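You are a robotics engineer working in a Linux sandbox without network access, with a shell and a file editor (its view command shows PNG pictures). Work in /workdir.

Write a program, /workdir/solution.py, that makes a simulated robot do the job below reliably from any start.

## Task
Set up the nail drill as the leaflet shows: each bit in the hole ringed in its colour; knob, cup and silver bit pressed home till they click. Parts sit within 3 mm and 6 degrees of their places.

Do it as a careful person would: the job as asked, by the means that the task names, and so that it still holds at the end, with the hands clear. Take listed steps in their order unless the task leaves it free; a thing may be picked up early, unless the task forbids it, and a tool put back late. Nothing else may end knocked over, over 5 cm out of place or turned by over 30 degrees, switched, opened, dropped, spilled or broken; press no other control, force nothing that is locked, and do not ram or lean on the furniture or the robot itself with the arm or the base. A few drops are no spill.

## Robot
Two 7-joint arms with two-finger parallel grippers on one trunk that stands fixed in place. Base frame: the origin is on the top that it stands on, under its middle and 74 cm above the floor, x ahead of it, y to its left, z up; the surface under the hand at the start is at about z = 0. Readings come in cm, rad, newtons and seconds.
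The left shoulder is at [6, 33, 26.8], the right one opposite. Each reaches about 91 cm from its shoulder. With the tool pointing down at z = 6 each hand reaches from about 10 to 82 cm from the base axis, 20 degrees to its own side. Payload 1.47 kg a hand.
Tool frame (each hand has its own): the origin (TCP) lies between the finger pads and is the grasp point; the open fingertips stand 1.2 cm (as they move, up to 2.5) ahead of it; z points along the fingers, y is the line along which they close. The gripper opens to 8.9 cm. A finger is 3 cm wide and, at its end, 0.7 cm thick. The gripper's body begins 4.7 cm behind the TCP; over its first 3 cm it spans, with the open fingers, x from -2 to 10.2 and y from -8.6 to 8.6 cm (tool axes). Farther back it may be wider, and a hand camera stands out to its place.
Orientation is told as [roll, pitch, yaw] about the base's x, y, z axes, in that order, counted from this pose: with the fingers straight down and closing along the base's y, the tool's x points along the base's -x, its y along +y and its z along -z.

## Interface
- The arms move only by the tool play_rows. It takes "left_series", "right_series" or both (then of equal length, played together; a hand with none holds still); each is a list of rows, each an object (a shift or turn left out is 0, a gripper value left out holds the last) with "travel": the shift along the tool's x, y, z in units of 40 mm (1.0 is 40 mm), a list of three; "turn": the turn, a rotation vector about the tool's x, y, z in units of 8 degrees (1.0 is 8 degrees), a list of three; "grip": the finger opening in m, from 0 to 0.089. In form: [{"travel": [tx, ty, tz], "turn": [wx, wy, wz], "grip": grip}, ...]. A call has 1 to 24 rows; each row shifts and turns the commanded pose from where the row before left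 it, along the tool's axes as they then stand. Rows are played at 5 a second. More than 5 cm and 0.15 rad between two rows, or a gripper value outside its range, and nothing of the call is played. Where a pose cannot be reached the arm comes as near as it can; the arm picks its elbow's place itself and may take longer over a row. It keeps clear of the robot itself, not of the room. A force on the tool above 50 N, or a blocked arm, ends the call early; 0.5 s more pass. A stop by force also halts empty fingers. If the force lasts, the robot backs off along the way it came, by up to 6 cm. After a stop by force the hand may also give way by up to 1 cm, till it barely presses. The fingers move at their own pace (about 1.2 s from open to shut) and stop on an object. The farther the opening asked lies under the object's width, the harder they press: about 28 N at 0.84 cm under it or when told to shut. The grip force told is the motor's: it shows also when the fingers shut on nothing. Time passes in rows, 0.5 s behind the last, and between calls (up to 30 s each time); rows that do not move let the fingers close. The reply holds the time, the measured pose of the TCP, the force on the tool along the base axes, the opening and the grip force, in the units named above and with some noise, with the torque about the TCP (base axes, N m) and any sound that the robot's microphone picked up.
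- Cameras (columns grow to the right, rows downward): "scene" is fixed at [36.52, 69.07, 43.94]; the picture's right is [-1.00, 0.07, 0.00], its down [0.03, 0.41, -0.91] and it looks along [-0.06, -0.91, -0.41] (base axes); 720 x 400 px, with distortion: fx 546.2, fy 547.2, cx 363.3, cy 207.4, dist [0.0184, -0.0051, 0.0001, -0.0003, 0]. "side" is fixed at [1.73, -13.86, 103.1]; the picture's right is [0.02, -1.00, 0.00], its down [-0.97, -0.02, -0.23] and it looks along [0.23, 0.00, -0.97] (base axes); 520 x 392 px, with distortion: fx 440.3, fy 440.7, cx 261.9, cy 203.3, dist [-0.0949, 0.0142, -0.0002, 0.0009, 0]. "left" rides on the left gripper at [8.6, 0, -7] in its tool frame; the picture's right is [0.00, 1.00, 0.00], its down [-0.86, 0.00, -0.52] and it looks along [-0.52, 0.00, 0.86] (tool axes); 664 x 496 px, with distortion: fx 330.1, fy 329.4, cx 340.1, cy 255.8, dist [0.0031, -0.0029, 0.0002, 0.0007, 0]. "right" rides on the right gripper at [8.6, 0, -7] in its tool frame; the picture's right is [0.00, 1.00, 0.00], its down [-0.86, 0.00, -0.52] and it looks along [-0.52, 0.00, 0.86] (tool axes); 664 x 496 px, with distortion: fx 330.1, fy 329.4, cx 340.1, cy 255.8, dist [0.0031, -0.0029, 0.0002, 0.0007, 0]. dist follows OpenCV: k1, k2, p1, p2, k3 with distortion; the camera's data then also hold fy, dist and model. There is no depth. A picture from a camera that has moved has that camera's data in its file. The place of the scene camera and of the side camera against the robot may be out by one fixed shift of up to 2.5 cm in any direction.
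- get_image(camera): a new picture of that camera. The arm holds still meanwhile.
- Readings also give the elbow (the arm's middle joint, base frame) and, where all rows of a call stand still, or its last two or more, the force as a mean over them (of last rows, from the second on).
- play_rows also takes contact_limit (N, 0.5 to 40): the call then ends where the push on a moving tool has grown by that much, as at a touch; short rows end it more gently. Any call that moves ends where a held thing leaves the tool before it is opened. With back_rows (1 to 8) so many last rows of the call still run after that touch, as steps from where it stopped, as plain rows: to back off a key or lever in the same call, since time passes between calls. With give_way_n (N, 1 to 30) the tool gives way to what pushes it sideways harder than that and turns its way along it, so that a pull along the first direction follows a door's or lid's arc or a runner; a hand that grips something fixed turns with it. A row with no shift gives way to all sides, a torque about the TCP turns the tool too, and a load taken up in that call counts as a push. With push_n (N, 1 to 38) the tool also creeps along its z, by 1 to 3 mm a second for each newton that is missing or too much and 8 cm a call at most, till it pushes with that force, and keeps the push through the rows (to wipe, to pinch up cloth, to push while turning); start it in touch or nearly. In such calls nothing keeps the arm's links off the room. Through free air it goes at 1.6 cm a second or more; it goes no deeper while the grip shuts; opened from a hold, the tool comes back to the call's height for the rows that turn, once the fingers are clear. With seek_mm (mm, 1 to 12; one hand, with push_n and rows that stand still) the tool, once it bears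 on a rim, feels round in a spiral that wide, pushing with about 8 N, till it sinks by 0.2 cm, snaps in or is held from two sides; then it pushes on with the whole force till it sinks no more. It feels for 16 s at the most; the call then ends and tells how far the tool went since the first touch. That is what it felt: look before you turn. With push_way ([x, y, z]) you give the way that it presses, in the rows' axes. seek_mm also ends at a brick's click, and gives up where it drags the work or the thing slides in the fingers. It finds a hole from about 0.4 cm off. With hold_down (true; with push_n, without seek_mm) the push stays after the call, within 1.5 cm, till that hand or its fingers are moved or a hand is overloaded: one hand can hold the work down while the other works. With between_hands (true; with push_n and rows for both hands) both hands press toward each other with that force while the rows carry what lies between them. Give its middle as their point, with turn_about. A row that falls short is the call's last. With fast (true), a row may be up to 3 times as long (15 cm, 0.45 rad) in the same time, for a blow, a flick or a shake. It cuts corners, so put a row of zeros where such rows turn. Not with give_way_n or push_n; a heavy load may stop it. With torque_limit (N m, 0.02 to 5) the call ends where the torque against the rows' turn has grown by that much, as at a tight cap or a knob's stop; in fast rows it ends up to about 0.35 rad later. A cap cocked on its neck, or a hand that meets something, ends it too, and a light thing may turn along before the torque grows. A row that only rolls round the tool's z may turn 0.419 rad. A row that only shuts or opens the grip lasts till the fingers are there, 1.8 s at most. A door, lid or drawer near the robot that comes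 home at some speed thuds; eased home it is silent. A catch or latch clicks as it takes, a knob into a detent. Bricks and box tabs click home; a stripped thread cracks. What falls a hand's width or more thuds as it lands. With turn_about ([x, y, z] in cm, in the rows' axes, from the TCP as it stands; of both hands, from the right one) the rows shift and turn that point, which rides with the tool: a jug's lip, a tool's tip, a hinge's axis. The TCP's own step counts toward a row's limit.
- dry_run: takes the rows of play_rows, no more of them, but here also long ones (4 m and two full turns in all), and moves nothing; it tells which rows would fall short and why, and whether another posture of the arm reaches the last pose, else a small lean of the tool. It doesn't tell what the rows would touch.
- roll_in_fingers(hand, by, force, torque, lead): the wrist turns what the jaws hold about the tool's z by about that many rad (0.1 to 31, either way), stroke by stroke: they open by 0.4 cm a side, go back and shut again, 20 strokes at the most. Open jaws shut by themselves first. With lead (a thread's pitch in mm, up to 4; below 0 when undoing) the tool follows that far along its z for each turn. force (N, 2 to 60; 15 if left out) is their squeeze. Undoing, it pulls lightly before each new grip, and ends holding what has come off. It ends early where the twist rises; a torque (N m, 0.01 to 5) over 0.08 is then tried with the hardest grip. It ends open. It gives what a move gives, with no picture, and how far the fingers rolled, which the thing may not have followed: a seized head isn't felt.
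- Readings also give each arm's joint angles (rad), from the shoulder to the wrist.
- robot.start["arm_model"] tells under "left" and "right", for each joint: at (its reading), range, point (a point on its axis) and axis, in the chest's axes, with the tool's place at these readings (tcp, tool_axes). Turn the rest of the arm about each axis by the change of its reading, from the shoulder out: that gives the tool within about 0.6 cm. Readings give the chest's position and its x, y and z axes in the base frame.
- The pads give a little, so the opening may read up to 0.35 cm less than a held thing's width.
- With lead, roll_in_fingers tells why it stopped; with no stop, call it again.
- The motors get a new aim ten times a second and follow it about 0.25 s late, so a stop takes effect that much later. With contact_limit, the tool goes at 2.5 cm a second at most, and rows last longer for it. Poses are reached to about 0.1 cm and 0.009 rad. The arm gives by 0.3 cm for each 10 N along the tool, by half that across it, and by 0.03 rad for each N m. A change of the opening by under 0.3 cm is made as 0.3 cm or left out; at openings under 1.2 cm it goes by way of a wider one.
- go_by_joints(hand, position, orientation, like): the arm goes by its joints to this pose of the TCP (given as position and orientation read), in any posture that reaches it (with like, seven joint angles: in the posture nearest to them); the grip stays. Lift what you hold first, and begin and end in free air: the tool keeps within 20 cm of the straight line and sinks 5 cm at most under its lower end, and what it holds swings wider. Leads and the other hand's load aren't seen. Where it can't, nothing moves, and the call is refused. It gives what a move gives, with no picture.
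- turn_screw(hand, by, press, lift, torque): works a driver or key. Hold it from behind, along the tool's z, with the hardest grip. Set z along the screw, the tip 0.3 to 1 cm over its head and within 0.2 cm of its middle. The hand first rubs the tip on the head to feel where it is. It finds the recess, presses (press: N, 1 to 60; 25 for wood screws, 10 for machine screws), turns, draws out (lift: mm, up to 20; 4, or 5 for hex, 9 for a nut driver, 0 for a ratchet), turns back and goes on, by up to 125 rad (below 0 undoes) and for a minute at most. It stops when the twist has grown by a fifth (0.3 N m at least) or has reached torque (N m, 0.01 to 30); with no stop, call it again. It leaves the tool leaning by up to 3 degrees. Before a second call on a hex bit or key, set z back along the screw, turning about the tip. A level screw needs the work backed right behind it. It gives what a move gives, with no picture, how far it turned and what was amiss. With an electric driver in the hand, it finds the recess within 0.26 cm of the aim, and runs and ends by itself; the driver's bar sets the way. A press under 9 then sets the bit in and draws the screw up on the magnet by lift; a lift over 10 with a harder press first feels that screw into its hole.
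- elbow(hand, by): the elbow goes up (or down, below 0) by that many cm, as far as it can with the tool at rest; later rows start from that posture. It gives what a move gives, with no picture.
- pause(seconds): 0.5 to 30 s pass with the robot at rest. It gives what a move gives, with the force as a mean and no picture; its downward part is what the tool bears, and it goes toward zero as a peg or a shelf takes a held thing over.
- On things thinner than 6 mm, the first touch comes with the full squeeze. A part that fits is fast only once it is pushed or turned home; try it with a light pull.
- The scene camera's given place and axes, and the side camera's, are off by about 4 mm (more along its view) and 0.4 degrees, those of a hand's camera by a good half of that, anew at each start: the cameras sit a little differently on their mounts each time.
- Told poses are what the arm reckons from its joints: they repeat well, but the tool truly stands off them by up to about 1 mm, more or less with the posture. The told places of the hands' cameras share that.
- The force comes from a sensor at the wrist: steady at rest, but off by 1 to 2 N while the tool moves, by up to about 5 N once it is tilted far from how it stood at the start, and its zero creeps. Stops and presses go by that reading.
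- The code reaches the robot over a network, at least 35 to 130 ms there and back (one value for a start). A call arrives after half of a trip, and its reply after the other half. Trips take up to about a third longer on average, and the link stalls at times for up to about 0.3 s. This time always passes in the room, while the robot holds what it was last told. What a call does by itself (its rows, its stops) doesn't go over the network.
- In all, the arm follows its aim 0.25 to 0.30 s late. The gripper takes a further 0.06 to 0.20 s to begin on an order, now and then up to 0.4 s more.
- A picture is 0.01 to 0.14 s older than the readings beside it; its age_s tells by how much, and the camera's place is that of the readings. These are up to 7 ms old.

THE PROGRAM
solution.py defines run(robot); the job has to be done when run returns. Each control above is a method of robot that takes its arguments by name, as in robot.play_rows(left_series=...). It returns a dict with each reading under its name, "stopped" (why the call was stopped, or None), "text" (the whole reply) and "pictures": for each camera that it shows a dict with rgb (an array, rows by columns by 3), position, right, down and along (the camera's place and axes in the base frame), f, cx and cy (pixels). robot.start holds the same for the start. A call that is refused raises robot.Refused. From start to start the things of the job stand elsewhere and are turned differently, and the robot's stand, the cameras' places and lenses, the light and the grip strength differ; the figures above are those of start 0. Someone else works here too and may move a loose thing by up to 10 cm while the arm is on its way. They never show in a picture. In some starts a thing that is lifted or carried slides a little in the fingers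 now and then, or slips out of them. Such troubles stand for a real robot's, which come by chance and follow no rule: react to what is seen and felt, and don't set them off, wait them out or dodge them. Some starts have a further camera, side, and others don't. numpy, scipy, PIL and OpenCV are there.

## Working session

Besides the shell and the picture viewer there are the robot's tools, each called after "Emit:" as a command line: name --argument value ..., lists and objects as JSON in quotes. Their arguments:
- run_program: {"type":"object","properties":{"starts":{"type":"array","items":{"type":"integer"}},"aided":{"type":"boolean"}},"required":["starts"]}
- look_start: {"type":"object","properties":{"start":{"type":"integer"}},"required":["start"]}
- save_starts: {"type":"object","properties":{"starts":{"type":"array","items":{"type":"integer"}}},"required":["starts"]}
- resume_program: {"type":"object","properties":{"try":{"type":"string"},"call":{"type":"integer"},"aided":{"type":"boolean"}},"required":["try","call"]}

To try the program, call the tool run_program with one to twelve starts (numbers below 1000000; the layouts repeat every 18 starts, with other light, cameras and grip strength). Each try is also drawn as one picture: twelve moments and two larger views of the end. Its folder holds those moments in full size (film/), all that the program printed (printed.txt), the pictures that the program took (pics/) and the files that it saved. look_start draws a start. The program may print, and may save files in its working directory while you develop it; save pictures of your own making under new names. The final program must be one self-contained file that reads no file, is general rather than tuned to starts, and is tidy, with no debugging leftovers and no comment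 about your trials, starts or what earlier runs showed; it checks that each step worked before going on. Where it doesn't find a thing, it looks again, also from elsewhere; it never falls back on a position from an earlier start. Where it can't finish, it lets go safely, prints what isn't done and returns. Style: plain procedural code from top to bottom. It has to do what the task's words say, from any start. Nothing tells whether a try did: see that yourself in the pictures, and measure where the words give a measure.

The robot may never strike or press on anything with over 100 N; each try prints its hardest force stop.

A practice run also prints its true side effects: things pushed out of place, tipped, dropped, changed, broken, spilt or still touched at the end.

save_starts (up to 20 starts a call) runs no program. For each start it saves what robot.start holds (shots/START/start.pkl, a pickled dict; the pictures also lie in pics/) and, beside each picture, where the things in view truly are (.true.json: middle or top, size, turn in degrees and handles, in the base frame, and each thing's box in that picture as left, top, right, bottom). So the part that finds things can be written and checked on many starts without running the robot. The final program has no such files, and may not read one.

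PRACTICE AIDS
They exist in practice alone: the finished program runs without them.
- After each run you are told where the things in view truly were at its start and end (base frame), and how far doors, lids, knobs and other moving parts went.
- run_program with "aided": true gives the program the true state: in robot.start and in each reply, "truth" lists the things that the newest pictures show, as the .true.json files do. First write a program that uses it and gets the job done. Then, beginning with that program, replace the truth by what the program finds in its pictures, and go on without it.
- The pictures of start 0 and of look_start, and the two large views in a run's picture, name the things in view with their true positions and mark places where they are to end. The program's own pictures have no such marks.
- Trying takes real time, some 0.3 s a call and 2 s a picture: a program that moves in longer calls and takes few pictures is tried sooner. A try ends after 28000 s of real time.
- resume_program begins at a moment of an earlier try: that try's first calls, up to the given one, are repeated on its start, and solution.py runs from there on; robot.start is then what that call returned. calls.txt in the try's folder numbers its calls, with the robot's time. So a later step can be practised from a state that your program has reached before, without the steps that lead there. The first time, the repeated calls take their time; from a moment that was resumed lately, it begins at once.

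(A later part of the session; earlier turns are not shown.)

```bash
cd /workdir && cat dev/p1_kin.py dev/p2_models.py
```

```text
"""Sets up the nail drill station as its leaflet shows. Lengths are in cm, angles in rad."""
import cv2
import numpy as np
from scipy import ndimage
from scipy.optimize import linear_sum_assignment
from scipy.spatial.transform import Rotation

HANDS = ("left", "right")
SIDE = {"left": 1, "right": -1}
X, Y, Z = np.eye(3)
TOOL_DOWN = np.diag([-1.0, 1.0, -1.0])
OPEN = 8.9
W = {}


# ---------------------------------------------------------------- geometry

def unit(v):
    return v / np.linalg.norm(v, axis=-1, keepdims=True)


def rot(vector):
    return Rotation.from_rotvec(vector).as_matrix()


def frame(place=(0, 0, 0), turn=(0, 0, 0)):
    """A pose from a place and a rotation vector or matrix."""
    pose = np.eye(4)
    pose[:3, :3] = rot(turn) if np.ndim(turn) == 1 else turn
    pose[:3, 3] = place
    return pose


def axis_frame(place, axis):
    """A pose whose z is the axis and whose y is level."""
    z = unit(np.asarray(axis, float))
    y = unit(np.cross(Z, z)) if abs(z[2]) < 0.999 else unit(np.cross(z, X))
    return frame(place, np.column_stack([np.cross(y, z), y, z]))


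def inv(pose):
    return np.linalg.inv(pose)


def apply(pose, points):
    return np.asarray(points, float) @ np.swapaxes(pose[..., :3, :3], -1, -2) + (
        pose[:3, 3] if pose.ndim == 2 else pose[:, None, :3, 3])


def shifted(pose, shift):
    pose = pose.copy()
    pose[..., :3, 3] += shift
    return pose


def turn_between(a, b):
    return Rotation.from_matrix(b[..., :3, :3] @ np.swapaxes(a[..., :3, :3], -1, -2)).as_rotvec()


def between(a, b, share):
    return frame(a[:3, 3] + share * (b[:3, 3] - a[:3, 3]), rot(share * turn_between(a, b)) @ a[:3, :3])


def yaw_of(pose):
    return np.arctan2(pose[1, 0], pose[0, 0])


def wrap(angle):
    return (angle + np.pi) % (2 * np.pi) - np.pi


# ---------------------------------------------------------------- the arms

# Balls that cover the upright right arm: link, place from the shoulder, radius.
ARM_BALLS = np.array([
    (1, 0, 0, -7, 5), (1, 0, 0, 0, 5), (1, 0, 4, 0, 5),
    (2, 0, 8, 0, 5), (2, 0, 8, 7, 5), (2, 0, 8, 13, 5), (2, 0, 4, 13, 5), (2, 0, 0, 14, 5),
    (3, 0, 0, 19, 4.8), (3, 2, 0, 24, 4.8), (3, 5.2, 0, 29.3, 5), (3, 5.2, -3, 29.3, 5),
    (4, 5.2, -7, 29.3, 4.8), (4, 1.5, -7, 34, 4.8), (4, -2.5, -6, 39, 4.8), (4, -2.5, -1, 40, 4.8),
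    (4, -2.5, 0, 45, 4.6), (5, -2.5, 0, 50, 4.4), (5, -2.5, -4, 54, 3.8), (5, -2.5, -6.5, 59, 3.6),
    (5, -2.5, -6, 63.5, 4.2), (6, -2.5, 0, 63.5, 4.6), (6, -6.5, 0, 63.5, 4.6), (6, -10.1, 0, 61, 4.4),
    (6, -10.1, 0, 65, 4.4), (6, -10.1, 0, 69, 4.4)])
# Balls that cover the gripper's body and its camera, in the tool frame.
BODY_BALLS = np.array(
    [(0, 0, -16, 4.4), (0, 1.6, -12, 4), (0, -1.6, -12, 4)]
    + [(0, y, -8, 3.2) for y in (-2.7, 0, 2.7)] + [(0, y, -6.2, 1.9) for y in (-3.6, 0, 3.6)]
    + [(-4.4, y, z, 1.9) for y in (-1, 1) for z in (-9, -12)]
    + [(8.6, 0, -7, 2.0), (9.6, 0, -8.6, 2.0), (6.5, 0, -9.5, 1.1), (4.6, 0, -10.7, 1.1)])


def fingertip(width):
    """How far the fingertips stand ahead of the TCP at an opening."""
    return np.sqrt(30.25 - (width / 2 - 0.9) ** 2) - 2.98


def finger_poses(width):
    """The two fingers in the tool frame: the origin at the pad's tip, y along the finger and z outward."""
    return [frame((0.07, side * width / 2, fingertip(width) - 0.12), np.column_stack([-side * X, Z, side * Y]))
            for side in (-1, 1)]


def hand_balls(width):
    """Balls that cover the hand at an opening, in the tool frame; the fingers come last."""
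    tip, y = fingertip(width), width / 2
    finger = [(x, y + 0.33, tip - z, 0.33) for x in (-1.25, -0.62, 0, 0.62, 1.25) for z in (0.33, 1.0, 1.8, 2.7, 3.6)]
    finger += [(x, y + 0.85, tip - z, 0.5) for x in (-0.4, 0.4) for z in (1.3, 2.2, 3.2)]
    finger += [(x, y + 1.2, tip - 4.8, 0.9) for x in (-0.7, 0.7)]
    finger += [(0, y + 2.8, tip - 6.0, 1.2), (0, 5.0 + 0.42 * width * (1 - width / 33), tip - 7.4, 1.3)]
    finger = np.array(finger)
    return np.vstack([BODY_BALLS, finger, finger * (1, -1, 1, 1)])


def link_poses(hand, q):
    """How each link stands against the upright arm, for many postures at once."""
    arm = W["arm"][hand]
    q = np.atleast_2d(q)
    step = np.tile(np.eye(4), (len(q), 7, 1, 1))
    step[..., :3, :3] += np.sin(q)[..., None, None] * arm["k"] + (1 - np.cos(q))[..., None, None] * arm["kk"]
    step[..., :3, 3] = arm["point"] - (step[..., :3, :3] @ arm["point"][..., None])[..., 0]
    for i in range(1, 7):
        step[:, i] = step[:, i - 1] @ step[:, i]
    return step


def read_arms(start):
    """Turns the told arm model back to the upright posture."""
    W["arm"] = {}
    for hand in HANDS:
        told = start["arm_model"][hand]
        axis, point = unit(np.array(told["axis"])), np.array(told["point"]) + start["chest position"]
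        tool = frame(np.add(told["tcp"], start["chest position"]),
                     Rotation.from_matrix(np.transpose(told["tool_axes"])).as_matrix())
        for i in range(7):
            back = frame(point[i]) @ frame(turn=-told["at"][i] * axis[i]) @ frame(-point[i])
            axis[i + 1:], point[i + 1:] = axis[i + 1:] @ back[:3, :3].T, apply(back, point[i + 1:])
            tool = back @ tool
        k = np.array([np.cross(np.eye(3), a) for a in axis])
        W["arm"][hand] = dict(axis=axis, point=point, tool=tool, k=k, kk=k @ k, range=np.array(told["range"]).T)


def tool_poses(hand, q):
    return link_poses(hand, q)[:, 6] @ W["arm"][hand]["tool"]


def arm_balls(hand, links):
    arm = W["arm"][hand]
    centres = np.c_[ARM_BALLS[:, 1:4] * (1, arm["axis"][0, 2], 1) + arm["point"][0], np.ones(len(ARM_BALLS))]
    return (links[:, ARM_BALLS[:, 0].astype(int) - 1] @ centres[..., None])[..., :3, 0]


def solve(hand, goals, q, rounds):
    """Damped least squares from postures q to tool poses; tells which of them arrived."""
    arm = W["arm"][hand]
    low, high = arm["range"] + [[0.06], [-0.06]]
    for step in range(rounds + 1):
        links = link_poses(hand, q)
        tool = links[:, 6] @ arm["tool"]
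        miss = np.c_[goals[..., :3, 3] - tool[:, :3, 3], 20 * turn_between(tool, goals)]
        if step == rounds:
            return q, np.abs(miss).max(1) < 0.1
        axes = (links[..., :3, :3] @ arm["axis"][..., None])[..., 0]
        points = (links[..., :3, :3] @ arm["point"][..., None])[..., 0] + links[..., :3, 3]
        effect = np.concatenate([np.cross(axes, tool[:, None, :3, 3] - points), 20 * axes], 2)
        effect *= np.clip(np.minimum(q - low, high - q) / 0.3, 0.3, 1)[..., None]
        change = (effect @ np.linalg.solve(effect.transpose(0, 2, 1) @ effect + 2 * np.eye(6), miss[..., None]))[..., 0]
        change *= np.clip(np.minimum(q - low, high - q) / 0.3, 0.3, 1)
        q = np.clip(q + change / np.maximum(1, np.abs(change).max(1, keepdims=True) / 0.6), low, high)


def first_guesses(hand, goals):
    """For each tool pose, postures with the elbow upright or leaning and the wrist either way round."""
    arm = W["arm"][hand]
    wrist = goals[:, :3, 3] - 25 * goals[:, :3, 2] - arm["point"][0]
    heading = np.arctan2(wrist[:, 1], wrist[:, 0]) * arm["axis"][0, 2]
    stretch = np.clip(np.linalg.norm(wrist, axis=1) / 64, 0.2, 0.98)
    bend = 2 * np.arccos(stretch) + 0.3
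    lift = np.pi / 2 - np.arcsin(unit(wrist)[:, 2]) - np.arccos(stretch)
    guesses = []
    for lean, flip in ((0, 0), (0.8, 0), (-0.8, 0), (0, 1.7), (0, -1.7), (0.8, -1.7), (-0.8, 1.7)):
        q = np.zeros((len(goals), 7))
        q[:, 0], q[:, 1], q[:, 2], q[:, 3], q[:, 4] = heading - lean, lift, lean, bend, flip
        q[:, 5] = np.pi - bend - lift
        rest = turn_between(tool_poses(hand, q), goals)
        q[:, 6] = np.sum(rest * goals[:, :3, 2], 1) * arm["axis"][6, 2]
        guesses.append(np.clip(q, *(arm["range"] + [[0.2], [-0.2]])))
    return np.stack(guesses, 1)


# ---------------------------------------------------------------- the things

# A thing is made of pieces. A piece is a profile of (radius, height, colour of the band that ends there),
# swept round a rectangular core; it stands as it does in the finished set-up, with its foot at the origin.

def piece(profile, core=(0, 0), at=(0, 0, 0), turn=(0, 0, 0), solid=True, outer=True):
    return dict(profile=profile, core=np.array(core, float), place=frame(at, turn), solid=solid, outer=solid and outer)


def box(length, width, height, rounding, colour, top=None, **where):
    core = (length / 2 - rounding, width / 2 - rounding)
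    profile = [(-min(core), 0, ""), (rounding, 0, colour), (rounding, height, colour), (-min(core), height, top or colour)]
    return piece(profile, core, **where)


def mark(at, bands, core=(0, 0)):
    """Flat bands on a top: the radius at which each begins and its colour."""
    ends = [radius for radius, _ in bands[1:]] + [-min(core)]
    profile = [(bands[0][0] + 0.1, 0, ""), (bands[0][0], 0, "")]
    return piece(profile + [(end, 0, colour) for end, (_, colour) in zip(ends, bands)], core, at, solid=False)


def turned(colour, *outline):
    """A solid of revolution from radii and heights."""
    return piece([(0, outline[0][1], "")] + [(r, z, colour) for r, z in outline] + [(0, outline[-1][1], colour)])


def bit(colour, *head):
    return [turned("steel", (0.09, 0), (0.15, 0.08), (0.15, head[0][1])), turned(colour, *head)]


def sleeve(colour):
    return [piece([(0, 0, ""), (0.53, 0, "hollow")]
                  + [(r, z, colour) for r, z in ((0.65, 0), (0.65, 1.58), (0.57, 1.77), (0.38, 1.88), (0, 1.9))])]


BASE_TOP, BLOCK_TOP = 5.0, 2.0
RECESS, SHAFT, WELL, BRUSH_HOLE = (-3.8, 2.0), (8.55, -3.9), (8.55, 2.4), (-10.0, -4.0)
HOLES = [(x, y) for y in (1.5, -1.5) for x in (-5.8, -2.9, 0.0)]
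PEGS = [(x, y) for y in (1.5, -1.5) for x in (2.9, 5.8)]
RACK_SLOTS, RACK_TOP, RACK_DEPTH = [-11.2 + 3.2 * i for i in range(8)], 2.0, 1.4
LEAN = np.radians(32)

SHAPES = {
    "finger": [box(2.92, 3.6, 0.2, 0.27, "dark", at=(0, -1.9, 0)), box(3.15, 3.8, 0.49, 0.33, "dark", at=(0, -1.9, 0.2)),
               box(1.55, 4.5, 0.69, 0.55, "dark", at=(0, -3.04, 0.69))],
    "base": [box(25, 13, BASE_TOP, 0.65, "shade", "white"),
             mark((-0.8, -3.9, BASE_TOP), [(0.01, "dark")], (5.48, 1.48)),
             mark((*RECESS, BASE_TOP), [(0.1, "shade")], (7.48, 2.48)),
             mark((*WELL, BASE_TOP), [(1.85, "shade")]), mark((*BRUSH_HOLE, BASE_TOP), [(0.65, "dark")]),
             piece([(0.3, 0, ""), (0.3, 1.0, ""), (0, 1.0, "")], at=(*SHAFT, BASE_TOP))],
    "leaflet": [box(42, 31, 0.4, 0.05, "print", at=(0, 8.3, 13.1), turn=X * (np.pi / 2 - LEAN)),
                box(42, 10, 7, 0.05, "", at=(0, 9.5, 0)), box(42, 5, 16, 0.05, "", at=(0, 13.5, 0)),
                box(42, 19, 1, 0.05, "", at=(0, 10, 0))],
    "rack": [box(26, 4.4, RACK_TOP, 0.3, "wood")] + [mark((x, 0, RACK_TOP), [(0.31, "funnel")]) for x in RACK_SLOTS[1:-1]],
    "rest": [box(8, 4, 0.6, 0.1, "grey")]
            + [box(1.1, 3.2, 1.35, 0.05, "", at=(x, 0, 0)) for x in (-3.2, 3.2)],
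    "block": [box(15, 5, BLOCK_TOP, 0.3, "slate")]
             + [mark((x, y, BLOCK_TOP), [(0.755, "ring"), (0.333, "hole")]) for x, y in HOLES]
             + [piece([(0.51, 0, ""), (0.51, 1.08, "slate"), (0.36, 1.4, "slate"), (0, 1.4, "grey")],
                      at=(x, y, BLOCK_TOP), outer=False) for x, y in PEGS],
    "hood": [box(15.7, 5.7, 5.5, 0.1, "clear")],
    "green bit": bit("green", (0.4, 2.63), (0.5, 2.8), (0.5, 3.7), (0.42, 4.15), (0.27, 4.5), (0.08, 4.7)),
    "yellow bit": bit("yellow", (0.45, 2.6), (0.5, 2.72), (0.5, 4.28), (0.43, 4.4)),
    "pink bit": bit("pink", (0.41, 2.63), (0.45, 2.8), (0.45, 3.35), (0.22, 4.22), (0.1, 4.3)),
    "white bit": bit("shade", (0.28, 2.63), (0.36, 2.85), (0.4, 3.42), (0.31, 3.9), (0.07, 4.4)),
    "blue bit": bit("blue", *[(0.55 * np.sin(a), 3.15 - 0.55 * np.cos(a)) for a in np.linspace(0.28, 3.0, 10)]),
    "red bit": bit("red", (0.55, 2.6), (0.6, 2.72), (0.6, 3.6), (0.55, 3.7)),
    "silver bit": bit("steel", (0.3, 2.63), (0.35, 2.75), (0.35, 4.0), (0.28, 4.1)),
    "brush": [turned("magenta", (0.53, 0), (0.6, 0.17), (0.6, 4.58), (0.5, 4.72)), turned("brass", (0.48, 4.72), (0.57, 6.2))],
    "purple sleeve": sleeve("purple"),
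    "orange sleeve": sleeve("orange"),
    "knob": [piece([(0, 0, ""), (1.38, 0, "knurl"), (1.38, 1.3, "knurl"), (1.35, 1.5, "rose"), (1.2, 1.65, "rose"),
                    (0, 1.7, "rose")])],
    "cup": [piece([(0, 0, ""), (1.72, 0, "dark"), (1.8, 0.08, "rim"), (1.8, 0.36, "rim"), (1.8, 4.27, "dark"),
                   (1.65, 4.4, "dark"), (1.25, 4.4, "dark"), (0, 4.4, "hole")])],
    "handpiece": [turned("rose", (1.1, 0), (1.2, 0.12), (1.2, 7.8)),
                  piece([(1.2, 7.8, ""), (1.13, 9.0, "dark"), (0.92, 10.35, "dark"), (0.9, 10.4, "")]),
                  piece([(0.86, 10.4, ""), (0.72, 11.88, "steel"), (0.66, 12, "steel"), (0.29, 12, "steel"),
                         (0.175, 11.88, "funnel"), (0, 11.88, "hole")])],
}

# The colour by which each thing is looked for.
KEYS = {"base": "white", "leaflet": "print", "rack": "wood", "rest": "grey", "block": "slate", "hood": "clear",
        "white bit": "shade", "silver bit": "steel", "brush": "magenta", "knob": "rose", "cup": "dark", "handpiece": "rose"}
KEYS.update({name: name.split()[0] for name in SHAPES if name not in KEYS})
# The ways in which each thing can rest: its tilt in degrees, and its height over the top; first as it is laid out.
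RESTS = {name: [(0, 0)] for name in SHAPES}
RESTS.update({name: [(84, 0)] for name in SHAPES if name.endswith("bit")})
RESTS.update({name: [(0, 0), (90, 0), (180, 0)] for name in ("knob", "purple sleeve", "orange sleeve")})
RESTS.update({"red bit": [(90, 0), (81, 0)], "blue bit": [(82.5, 0)], "brush": [(90, 0)], "cup": [(90, 0), (0, 0), (180, 0)],
              "handpiece": [(90, 0.6), (90, 0)]})
BENEATH = {"handpiece": ("rest",)}
TOPS = {"base": BASE_TOP, "block": BLOCK_TOP, "hood": 5.5}
# How far a thing on a level top may be off its first estimate: three shifts and three turns.
ON_TOP = (1, 1, 0.02, 0, 0, 0.3)
IN_HOLE = (0.2, 0.2, 0.03, 0.06, 0.06, 0)
RACKED = ["green bit", "yellow bit", "pink bit", "brush", "red bit", "blue bit", "white bit", "silver bit"]


def outline(core, radius, step):
    """Points round a rounded rectangle: their share of the core and their outward direction."""
    share, outward = [], []
    corners = np.array([(1, 1), (-1, 1), (-1, -1), (1, -1), (1, 1)])
    arc = 8 if radius > 0.45 else 4 if radius > 0.12 else 1
    for k in range(4):
        angles = np.pi / 2 * (k + np.arange(arc + 1) / arc)
        straight = int(np.ceil(2 * core[k % 2] / step))
        share += [corners[k]] * arc + list(np.linspace(corners[k], corners[k + 1], straight, endpoint=False))
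        outward += [(np.cos(a), np.sin(a)) for a in list(angles[:-1]) + [angles[-1]] * straight]
    return np.array(share, float), np.array(outward)


def mesh(part):
    """The faces of a piece and those of its edges that can show in a picture."""
    core, profile = part["core"], part["profile"]
    radius = max(r for r, _, _ in profile)
    step = np.clip((core.max() + radius) / 7, 0.22, 2.0)
    rings, colours = [profile[0][:2]], []
    for (r0, z0, _), (r1, z1, colour) in zip(profile, profile[1:]):
        count = int(np.hypot(r1 - r0, z1 - z0) / step + 0.999)
        rings += list(np.linspace((r0, z0), (r1, z1), count + 1)[1:])
        colours += [colour] * count
    r, z = np.array(rings).T[..., None, None]
    share, outward = outline(core, radius, step)
    flat = share * np.maximum(core + np.minimum(r, 0), 0) + outward * np.maximum(r, 0)
    corner = apply(part["place"], np.concatenate([flat, z + 0 * flat[..., :1]], -1))
    after = np.roll(corner, -1, 1)
    centre = (corner[1:] + corner[:-1] + after[1:] + after[:-1]) / 4
    area = np.linalg.norm(np.cross(after[1:] - corner[:-1], corner[1:] - after[:-1]), axis=-1) / 2
    side = unit(outward + np.roll(outward, -1, 0)) * np.diff(z, axis=0)
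    normal = unit(np.concatenate([side, -np.diff(r, axis=0) + 0 * side[..., :1]], -1)) @ part["place"][:3, :3].T
    colour = np.broadcast_to(np.array(colours)[:, None], area.shape)
    face = np.arange(area.size).reshape(area.shape)
    start = np.vstack([corner[1:-1].reshape(-1, 3), after[:-1].reshape(-1, 3)])
    end = np.vstack([after[1:-1].reshape(-1, 3), after[1:].reshape(-1, 3)])
    one, two = np.r_[face[:-1].ravel(), face.ravel()], np.r_[face[1:].ravel(), np.roll(face, -1, 1).ravel()]
    centre, normal, colour = centre.reshape(-1, 3), normal.reshape(-1, 3), colour.ravel()
    bend = np.sum(normal[one] * normal[two], 1)
    drawn = (colour[one] != "") | (colour[two] != "")
    sharp = (colour[one] != colour[two]) | (bend < 0.6)
    keep = drawn & (sharp | (bend < 0.9999)) & (np.linalg.norm(end - start, axis=1) > 0.01)
    return dict(centre=centre, normal=normal, colour=colour, area=area.ravel(), edge=(start + end)[keep] / 2,
                along=(end - start)[keep], one=normal[one[keep]], two=normal[two[keep]], sharp=sharp[keep],
                outer=np.full(keep.sum(), part["outer"]))


def kind(name):
    return name.rstrip(" 12")


def model(name):
    """The pieces of a thing joined, with the boxes that hold them and a few points on its skin."""
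    models = W.setdefault("models", {})
    if kind(name) not in models:
        parts = SHAPES[kind(name)]
        meshes = [mesh(part) for part in parts]
        joined = {key: np.concatenate([one[key] for one in meshes]) for key in meshes[0]}
        joined["bulk"], owners = [], []
        for part in parts:
            radii, heights = np.array([band[:2] for band in part["profile"]]).T
            owners.append(len(joined["bulk"]) if part["solid"] else 0)
            if part["solid"]:
                size = (*(2 * (part["core"] + radii.max())), np.ptp(heights))
                joined["bulk"].append((part["place"] @ frame(Z * heights.min()), size, radii.max()))
        joined["slabs"] = [slab(*bulk) for bulk in joined["bulk"]]
        joined["edge owner"] = np.repeat(owners, [len(one["edge"]) for one in meshes])
        joined["face owner"] = np.repeat(owners, [len(one["centre"]) for one in meshes])
        joined["skin"] = joined["edge"][np.linspace(0, len(joined["edge"]) - 1, 80).astype(int)]
        joined["middle"] = (joined["centre"].min(0) + joined["centre"].max(0)) / 2
        joined["reach"] = np.linalg.norm(joined["edge"] - joined["middle"], axis=1).max()
        models[kind(name)] = joined
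    return models[kind(name)]
```

```bash
cd /workdir && cat dev/p3_plan.py dev/p4_cam.py
```

```text
# ---------------------------------------------------------------- what is in the way

def slab(pose, size, rounding=0.0):
    """A box with rounded upright edges that stands on the pose's origin."""
    half = np.array(size, float) / 2
    return np.r_[inv(pose @ frame(half * Z))[:3].ravel(), half, rounding]


def post(foot, head, radius):
    axis = np.subtract(head, foot)
    return slab(axis_frame(foot, axis), (2 * radius, 2 * radius, np.linalg.norm(axis)), radius)


TRUNK = [post((-0.7, 0, 0), (-0.7, 0, 5.2), 5.4), post((-0.7, 0, 5), (-0.7, 0, 7), 4.2),
         slab(frame((-2.2, 0, 6.8)), (19.6, 5.6, 3.8), 0.5), post((-0.5, 0, 9), (-17, 0, 70), 2.2),
         post((-6.2, 0, 30), (-17, 0, 70), 5),
         slab(frame((-15, 0, 64)), (20, 26, 22), 3)]
TRUNK += [part for y in (-33, 33) for part in (
    post((6, y, 0), (6, y, 1.4), 6.5), post((6, y, 0), (6, y, 17), 4.8), slab(frame((-1, y, 0)), (6, 6, 8)))]


def gaps(points, slabs):
    """The distance from each point to the nearest slab."""
    slabs = np.array(slabs, np.float32)
    flat = points.reshape(-1, 3).astype(np.float32)
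    x, y, z = (np.abs(flat @ slabs[:, 4 * i:4 * i + 3].T + slabs[:, 4 * i + 3]) - slabs[:, 12 + i] for i in range(3))
    x, y = x + slabs[:, 15], y + slabs[:, 15]
    side = np.sqrt(np.maximum(x, 0) ** 2 + np.maximum(y, 0) ** 2) + np.minimum(np.maximum(x, y), 0) - slabs[:, 15]
    gap = np.sqrt(np.maximum(side, 0) ** 2 + np.maximum(z, 0) ** 2) + np.minimum(np.maximum(side, z), 0)
    return gap.min(1).reshape(points.shape[:-1])


def obstacles(skip=()):
    """The trunk, the wall and the things that are known, as slabs."""
    slabs = TRUNK + W["walls"]
    for name, pose in list(W["at"].items()) + [(name, W["tool"][hand] @ grip) for hand, (name, grip) in W["held"].items()]:
        if name not in skip:
            slabs += slabs_of(name, pose)
    return slabs


def hand_slabs(tool, width):
    """A hand with its fingers and its camera, as slabs."""
    slabs = [slab(tool @ frame((0, 0, -21)), (7, 12, 16.4), 3), slab(tool @ frame((-4.4, 0, -14)), (3.8, 6, 7), 1),
             slab(tool @ frame((9, 0, -10.8)), (5, 4, 5.8), 1), slab(tool @ frame((5, 0, -11.7)), (5, 2.2, 3.2), 1)]
    for finger in finger_poses(width):
        joints = apply(tool @ finger, [(0, -4.2, 0.9), (0, -6, 2.8), (0, -7.6, 5 - 0.08 * width - 0.013 * width ** 2)])
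        slabs += slabs_of("finger", tool @ finger) + [post(joints[0], joints[1], 1.4), post(joints[1], joints[2], 1.5)]
    return slabs


def occluders(skip=()):
    """What can hide a thing from a camera."""
    return TRUNK + [one for name, pose in W["at"].items() if name not in skip for one in slabs_of(name, pose)]


def other_hand(hand):
    return HANDS[1 - HANDS.index(hand)]


def robot_balls(hand, q):
    """Centres and radii of the balls that cover an arm with its open hand."""
    links = link_poses(hand, q)
    balls = np.vstack([BODY_BALLS, [(0, y, z, 2.6) for y in (-5.5, 5.5) for z in (-4.5, -0.5)]])
    centres = np.concatenate([arm_balls(hand, links), apply(links[:, 6] @ W["arm"][hand]["tool"], balls[:, :3])], 1)
    return centres, np.r_[ARM_BALLS[:, 4], balls[:, 3]]


def ball_gaps(centres, radii, others, other_radii):
    apart = np.sum(centres ** 2, -1)[..., None] + np.sum(others ** 2, -1)[..., None, :]
    apart -= 2 * centres @ np.swapaxes(others, -1, -2)
    return (np.sqrt(np.maximum(apart, 0)) - radii[:, None] - other_radii).min((-1, -2))


def arm_room(hand, q, slabs, other=None):
    """The least gap of the arm's links to things, to the other arm and to its own hand."""
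    centres, radii = robot_balls(hand, q)
    link = np.r_[ARM_BALLS[:, 0], np.full(len(radii) - len(ARM_BALLS), 7)]
    moving, near, far = (link > 2) & (link < 7), link < 4, link > 5
    room = (np.minimum(gaps(centres[:, moving], slabs), centres[:, moving, 2]) - radii[moving]).min(1)
    room = np.minimum(room, ball_gaps(centres[:, far], radii[far], centres[:, near], radii[near]))
    others, other_radii = robot_balls(other_hand(hand), W["q"][other_hand(hand)] if other is None else other)
    return np.minimum(room, ball_gaps(centres, radii, others.reshape(-1, 3), np.tile(other_radii, len(others))) - 2)


def folded(hand, q):
    """How nearly the hand comes so close to its own arm or the trunk that the robot will not go there; 0 to 1."""
    centres, radii = robot_balls(hand, q)
    near, far = np.arange(np.sum(ARM_BALLS[:, 0] < 4)), np.arange(np.sum(ARM_BALLS[:, 0] < 6), len(radii) - 4)
    own = ball_gaps(centres[:, far], radii[far], centres[:, near], radii[near])
    trunk = (gaps(centres[:, far], TRUNK) - radii[far]).min(1)
    return np.clip(np.maximum((7 - own) / 3, (3.5 - trunk) / 3), 0, 1)


def hand_gaps(tools, width, slabs):
    """The least gaps of the gripper's body and of the fingers at many tool poses."""
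    balls = hand_balls(width)
    slabs = np.array(slabs)
    near = [gaps(tools[:, :3, 3], [one]).min() < 24 for one in slabs]
    centres = apply(tools, balls[:, :3])
    gap = np.minimum(gaps(centres, slabs[near]) if any(near) else 9, centres[..., 2] + 0.15) - balls[:, 3]
    return gap[:, :len(BODY_BALLS)].min(1), gap[:, len(BODY_BALLS):].min(1)


def free_room(hand, q, slabs):
    """The least gap of the arm, the hand and its load."""
    tools = tool_poses(hand, q)
    room = np.minimum(arm_room(hand, q, slabs) - 1, np.minimum(*hand_gaps(tools, W["width"][hand], slabs)))
    if W["held"].get(hand):
        name, grip = W["held"][hand]
        points = apply(tools @ grip, model(name)["skin"])
        room = np.minimum(room, np.minimum(gaps(points, slabs), points[..., 2]).min(1) - 0.5)
    return room


# ---------------------------------------------------------------- planning

def hand_costs(paths, width, slabs):
    """How cramped the hand is along each path of tool poses; infinite where it does not fit."""
    ends = paths[:, -2:]
    nearly = shifted(ends[:, 1], 1.5 * unit(ends[:, 0, :3, 3] - ends[:, 1, :3, 3] + 1e-9))
    halfway = shifted(ends[:, 1], (ends[:, 0, :3, 3] - ends[:, 1, :3, 3]) / 2)
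    tools = np.concatenate([paths, nearly[:, None], halfway[:, None]], 1)
    body, fingers = (gap.reshape(len(paths), -1) for gap in hand_gaps(tools.reshape(-1, 4, 4), width, slabs))
    start = np.minimum(body[:, 0], fingers[:, 0])
    body, fingers = body.min(1), fingers.min(1)
    cost = np.clip(1 - body / 2.5, 0, 1) ** 2 * 3 + np.clip(1 - fingers / 0.5, 0, 1) ** 2 * 3
    return np.where((body > 0.4) & (fingers > 0.05) & (start > 1.2), cost + np.clip(3 - start, 0, 3) / 2, np.inf)


def postures(hand, paths, slabs, other=None):
    """For each path of tool poses, the cost of the best posture that follows it, and that posture at its start."""
    low, high = W["arm"][hand]["range"]
    guesses = first_guesses(hand, paths[:, -1])
    guesses = np.concatenate([guesses, np.tile(W["q"][hand], (len(paths), 1, 1))], 1)
    count = guesses.shape[1]
    q, index = guesses.reshape(-1, 7), np.arange(len(paths) * count)
    cost, refused = np.zeros(len(q)), np.reshape(W["refused"][hand], (-1, 7))
    for step in range(paths.shape[1]):
        before = q
        q, arrived = solve(hand, paths[index // count, -1 - step], q, 7 if step else 16)
        arrived &= (np.abs(q - before).max(1) < 0.9) | (step == 0)
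        q, index, cost = q[arrived], index[arrived], cost[arrived]
        if not len(q):
            break
        room = arm_room(hand, q, slabs, other)
        strain = np.sum(np.clip(1 - np.minimum(q - low, high - q) / 0.4, 0, 1) ** 2, 1) * 3
        strain += np.clip(1 - room / 5, 0, 1) ** 2 * 4 + 0.25 * np.abs(q[:, 2]) + 0.15 * np.abs(q[:, 4])
        strain += np.clip(0.95 - q[:, 3], 0, 1) * 3 + np.clip(0.35 - np.abs(q[:, 5]), 0, 1) * 4
        strain += 6 * folded(hand, q) + 8 * (np.linalg.norm((q[:, None] - refused)[..., :6], axis=2) < 0.4).any(1)
        fits = (room > 1.0) & (q[:, 3] > 0.5)
        q, index, cost = q[fits], index[fits], np.maximum(cost, strain)[fits]
        if not len(q):
            break
    costs, found = np.full(len(paths) * count, np.inf), np.zeros((len(paths) * count, 7))
    costs[index], found[index] = cost + 0.06 * np.linalg.norm(q - W["q"][hand], axis=1), q
    best = costs.reshape(-1, count).argmin(1) + count * np.arange(len(paths))
    return costs[best], found[best]


def sweep(a, b):
    return np.linspace(a, b, 2 + int(np.abs(b - a).sum() / 0.07))


def route(hand, goal):
    """Postures that lead to the goal through free air, or None; a tree of free moves grows from either end."""
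    start, slabs, dice = W["q"][hand], obstacles(W["held"].get(hand, ())[:1]), W["dice"]
    ends = np.array([start, goal])
    end_room = free_room(hand, ends, slabs) - 0.3
    refused = np.reshape(W["refused"][hand], (-1, 7))
    berth = np.minimum(0.6, 0.9 * np.linalg.norm(ends[:, None] - refused, axis=2).min(0))

    def advance(a, b):
        steps = sweep(a, b)
        for first in range(0, len(steps), 30):
            q = steps[first:first + 30]
            need = np.minimum(2.5, (end_room + 4 * np.linalg.norm(q[:, None] - ends, axis=2)).min(1))
            shunned = (np.linalg.norm(q[:, None] - refused, axis=2) < berth).any(1)
            tight = np.flatnonzero((free_room(hand, q, slabs) < need) | shunned)
            if len(tight):
                return steps[int(0.7 * max(0, first + tight[0] - 1))], False
        return b, True

    def grow(tree, aim):
        way = min(tree, key=lambda way: np.linalg.norm((way[-1] - aim) * (1, 1, 0.8, 1, 0.5, 0.6, 0.3)))
        q, arrived = advance(way[-1], aim)
        if arrived or np.abs(q - way[-1]).max() > 0.04:
            tree.append(way + [q])
        return arrived

    trees = [[start]], [[goal]]
    lifts = np.array([[7 * Z, -7 * tool[:3, 2], 16 * Z] for tool in tool_poses(hand, ends)]).transpose(1, 0, 2).reshape(-1, 3)
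    aims = solve(hand, shifted(tool_poses(hand, np.tile(ends, (3, 1))), lifts), np.tile(ends, (3, 1)), 8)[0]
    spread = start + dice.random((400, 1)) * (goal - start) - 0.3 * np.eye(7)[1]
    spread += dice.normal(0, np.linspace(0.2, 1, 400)[:, None], (400, 7))
    spread = np.clip(spread, *(W["arm"][hand]["range"] + [[0.15], [-0.15]]))
    aims = np.vstack([ends, aims, [W["park"].get(hand, start)] * 2, spread[(free_room(hand, spread, slabs) > 5) & (spread[:, 3] > 0.6)][:150]])
    for count, aim in enumerate(aims):
        one, other = trees[count % 2], trees[1 - count % 2]
        grow(one, aim)
        if grow(other, one[-1][-1]):
            way, short = trees[0][-1] + trees[1][-1][-2::-1], [0]
            while short[-1] < len(way) - 1:
                skips = (i for i in range(len(way) - 1, short[-1] + 1, -1) if advance(way[short[-1]], way[i])[1])
                short.append(next(skips, short[-1] + 1))
            return [way[i] for i in short[1:]]
    return None


# ---------------------------------------------------------------- moving

class Trouble(Exception):
    """A step did not work; its text says why."""


def note(reply):
    """Takes over the readings of a reply."""
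    for hand in HANDS:
        turn = Rotation.from_euler("xyz", reply[hand + "_orientation"]).as_matrix() @ TOOL_DOWN
        W["tool"][hand] = frame(reply[hand + "_position"], turn)
        W["q"][hand] = np.array(reply[hand + "_joint angles"])
        W["width"][hand] = float(np.clip(reply[hand + "_width"], 0, OPEN))
    heard = reply.get("text", "").partition("heard:")[2].partition("\n")[0]
    W["clicks"] += "snap" in heard or "click" in heard
    return reply


def rows_between(a, b, step):
    count = int(np.ceil(max(np.linalg.norm(b[:3, 3] - a[:3, 3]) / step,
                            np.linalg.norm(turn_between(a, b)) / min(0.13, step / 12), 1)))
    rows = []
    for i in range(count):
        change = inv(between(a, b, i / count)) @ between(a, b, (i + 1) / count)
        rows.append({"travel": (change[:3, 3] / 4).tolist(),
                     "turn": (turn_between(np.eye(4), change) / np.radians(8)).tolist()})
    return rows


def play(hand, rows, **options):
    """Plays rows until they end or something stops them."""
    for first in range(0, len(rows), 24):
        reply = note(W["robot"].play_rows(**{hand + "_series": rows[first:first + 24]}, **options))
        if reply["stopped"]:
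            break
    return reply


def move(hand, *legs, **options):
    """Straight moves; each leg is a tool pose and the length of its rows. To fall short counts as a stop."""
    rows, pose = [], W["tool"][hand]
    for goal, step in legs:
        rows += rows_between(pose, goal, step)
        pose = goal
    reply = play(hand, rows, **options)
    tool = W["tool"][hand]
    missed = np.linalg.norm(tool[:3, 3] - pose[:3, 3]) > 0.25 or np.linalg.norm(turn_between(tool, pose)) > 0.03
    if missed and "out of reach" in reply["text"] and not reply["stopped"]:
        W["refused"][hand].append(W["q"][hand])
        reply = {**play(hand, rows_between(pose, tool, 1.5)), "stopped": "out of reach"}
    return reply


def set_width(hand, width):
    return play(hand, [{"grip": float(np.clip(width, 0, OPEN)) / 100}])


def swing(hand, goal, halvings=3):
    """One move by joints, halved where the tool would stray from its straight line or the arm refuses it."""
    q = sweep(W["q"][hand], goal)
    tools = tool_poses(hand, q)
    places = tools[:, :3, 3]
    stray = np.linalg.norm(places - np.linspace(places[0], places[-1], len(q)), axis=1).max()
    if not halvings or stray < 15 and places[:, 2].min() > min(places[0, 2], places[-1, 2]) - 3:
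        angles = Rotation.from_matrix(tools[-1, :3, :3] @ TOOL_DOWN).as_euler("xyz")
        try:
            reply = note(W["robot"].go_by_joints(hand=hand, position=places[-1].tolist(), orientation=angles.tolist(),
                                                 like=goal.tolist()))
            if reply["stopped"]:
                raise Trouble(f"the {hand} arm was stopped on its way: {reply['stopped']}")
            if np.abs(W["q"][hand] - goal).max() < 0.7:
                return True
            halvings = 0
        except W["robot"].Refused:
            pass
        if not halvings:
            W["refused"][hand].append(goal)
            return False
    middle = q[np.argmax(np.minimum(np.abs(q[:, 5]), 0.4) - 3 * np.linspace(-0.5, 0.5, len(q)) ** 2)]
    return swing(hand, middle, halvings - 1) and swing(hand, goal, halvings - 1)


def travel(hand, goal):
    """Brings an arm through free air to a posture."""
    there = np.abs(tool_poses(hand, goal)[0] - W["tool"][hand])
    if np.abs(goal - W["q"][hand]).max() < 0.15 and there[:3, 3].max() < 0.25 and there[:3, :3].max() < 0.02:
        return
    for _ in range(4):
        way = route(hand, goal)
        if way is None:
            break
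        if all(swing(hand, q) for q in way):
            return
        if np.abs(W["q"][hand] - goal).max() < 0.3:
            break
    raise Trouble(f"the {hand} arm has no free way")


# ---------------------------------------------------------------- pictures

def told_camera(picture):
    axes = np.column_stack([picture["right"], picture["down"], picture["along"]])
    return frame(picture["position"], Rotation.from_matrix(axes).as_matrix())


def finger_mask(view, grow):
    """The pixels that the fingers of the camera's own hand cover."""
    mask = np.zeros(view["rgb"].shape[:2], np.uint8)
    shape = model("finger")
    knuckle = [(x, y, z) for x in (-1.5, 1.5) for y, z in ((-4.1, 0.3), (-4.1, 1.7), (-7, 0.2), (-7, 4.4), (-5.6, 3.2))]
    for pose in finger_poses(view["width"]):
        for points in [shape["edge"][shape["edge owner"] == i] for i in range(3)] + [knuckle]:
            pixels = project(view, apply(view["tool"] @ pose, points))
            cv2.fillConvexPoly(mask, cv2.convexHull(np.round(pixels * 8).astype(np.int32)), 1, shift=3)
    mask[440:] = 1
    return cv2.dilate(mask, np.ones((2 * grow + 1, 2 * grow + 1), np.uint8)) > 0


def prepare(view):
    """Adds a smoothed picture of even brightness, and the pixels that are free of the fingers."""
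    smooth = cv2.GaussianBlur(view["rgb"].astype(np.float32), (0, 0), 0.7)
    view["smooth"] = smooth * np.float32(150 / np.percentile(smooth[::4, ::4].max(2), 65))
    free = ~finger_mask(view, 3)
    free[:4], free[-4:], free[:, :4], free[:, -4:] = False, False, False, False
    view["free"] = free.astype(np.float32)
    return view


def look(hand):
    """A new picture of a hand's camera, with all that is needed to measure in it."""
    picture = W["robot"].get_image(camera=hand)["pictures"][hand]
    tool = told_camera(picture) @ inv(W["told mount"][hand])
    other = other_hand(hand)
    return prepare({"hand": hand, "rgb": np.asarray(picture["rgb"]), "tool": tool, "camera": tool @ W["mount"][hand],
                    "focal": np.array([picture["f"], picture.get("fy", picture["f"])]),
                    "centre": np.array([picture["cx"], picture["cy"]]), "dist": picture.get("dist", np.zeros(5)),
                    "width": W["width"][hand], "q": dict(W["q"]),
                    "other hand": hand_slabs(W["tool"][other], W["width"][other])})


def project(view, points):
    """Pixels of points given in the base frame."""
    local = (points - view["camera"][:3, 3]) @ view["camera"][:3, :3]
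    x, y = (np.clip(local[..., i] / np.maximum(local[..., 2], 0.01), -3, 3) for i in range(2))
    k1, k2, p1, p2 = view["dist"][:4]
    r2 = np.minimum(x * x + y * y, 2.5)
    gain = 1 + k1 * r2 + k2 * r2 * r2 + 2 * p1 * y + 2 * p2 * x
    return np.stack([x * gain + p2 * r2, y * gain + p1 * r2], -1) * view["focal"] + view["centre"]


def on_level(view, pixels, height):
    """Where the rays of pixels meet a level plane."""
    flat = (pixels - view["centre"]) / view["focal"]
    rays = np.concatenate([flat, np.ones(flat.shape[:-1] + (1,))], -1) @ view["camera"][:3, :3].T
    eye = view["camera"][:3, 3]
    return eye + rays * ((height - eye[2]) / np.minimum(rays[..., 2], -0.05))[..., None]


def viewpoints(hand, eye, target, count=12):
    """Tool poses that put the camera at the eye, looking at the target, with the picture turned every way."""
    camera = axis_frame(eye, np.subtract(target, eye))
    mount = frame(turn=-0.17 * X) @ inv(W["mount"][hand])
    return np.array([camera @ frame(turn=Z * 2 * np.pi * i / count) @ mount for i in range(count)])


def stand_at(hand, tools, extra=0.0, reserved=()):
    """Brings the tool to the handiest of several poses in free air; tells whether one was in reach."""
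    slabs = obstacles() + list(reserved)
    wrists = apply(tools, [-25 * Z])[:, 0]
    fits = (np.minimum(*hand_gaps(tools, W["width"][hand], slabs)) > 3) & (gaps(wrists, slabs) > 5)
    fits &= np.linalg.norm(wrists - W["arm"][hand]["point"][0], axis=1) < 70
    extra = np.where(fits, extra, np.inf)
    waiting = np.argsort(extra)[:fits.sum()]
    cost, q, toil = np.full(len(tools), np.inf), np.zeros((len(tools), 7)), np.zeros(len(tools))
    for failures in range(10):
        while len(waiting) and extra[waiting[0]] + 0.7 + failures < np.min(cost + failures * toil):
            these, waiting = waiting[:60], waiting[60:]
            cost[these], q[these] = postures(hand, tools[these, None], slabs)
            cramped = np.clip(5 - arm_room(hand, q[these], slabs), 0, 5)
            cost[these] += extra[these] + cramped
            toil[these] = 0.4 * cramped + 0.6 * np.linalg.norm((q[these] - W["q"][hand])[:, :6], axis=1)
        best = np.argmin(cost + failures * toil)
        if not np.isfinite(cost[best]):
            break
        try:
            travel(hand, q[best])
            return True
        except Trouble as trouble:
            log("stand_at", trouble)  #DEV
            cost[np.linalg.norm(q[:, :4] - q[best, :4], axis=1) < 0.5] = np.inf
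    return False


def begin(robot):
    W.update(robot=robot, tool={}, q={}, width={}, clicks=0, faults=[], mistaken=[], held={}, at={}, walls=[], dice=np.random.default_rng(0))
    W.update({"table colour": {}, "in": {}, "views": [], "last seen": {}, "park": {}, "refused": {hand: [] for hand in HANDS}})
    W.update(unseen=np.ones(GROUND.shape[:2]), table=np.zeros(GROUND.shape[:2], bool))
    read_arms(robot.start)
    note(robot.start)
    W["told mount"] = {hand: inv(W["tool"][hand]) @ told_camera(robot.start["pictures"][hand]) for hand in HANDS}
    W["mount"] = dict(W["told mount"])
```

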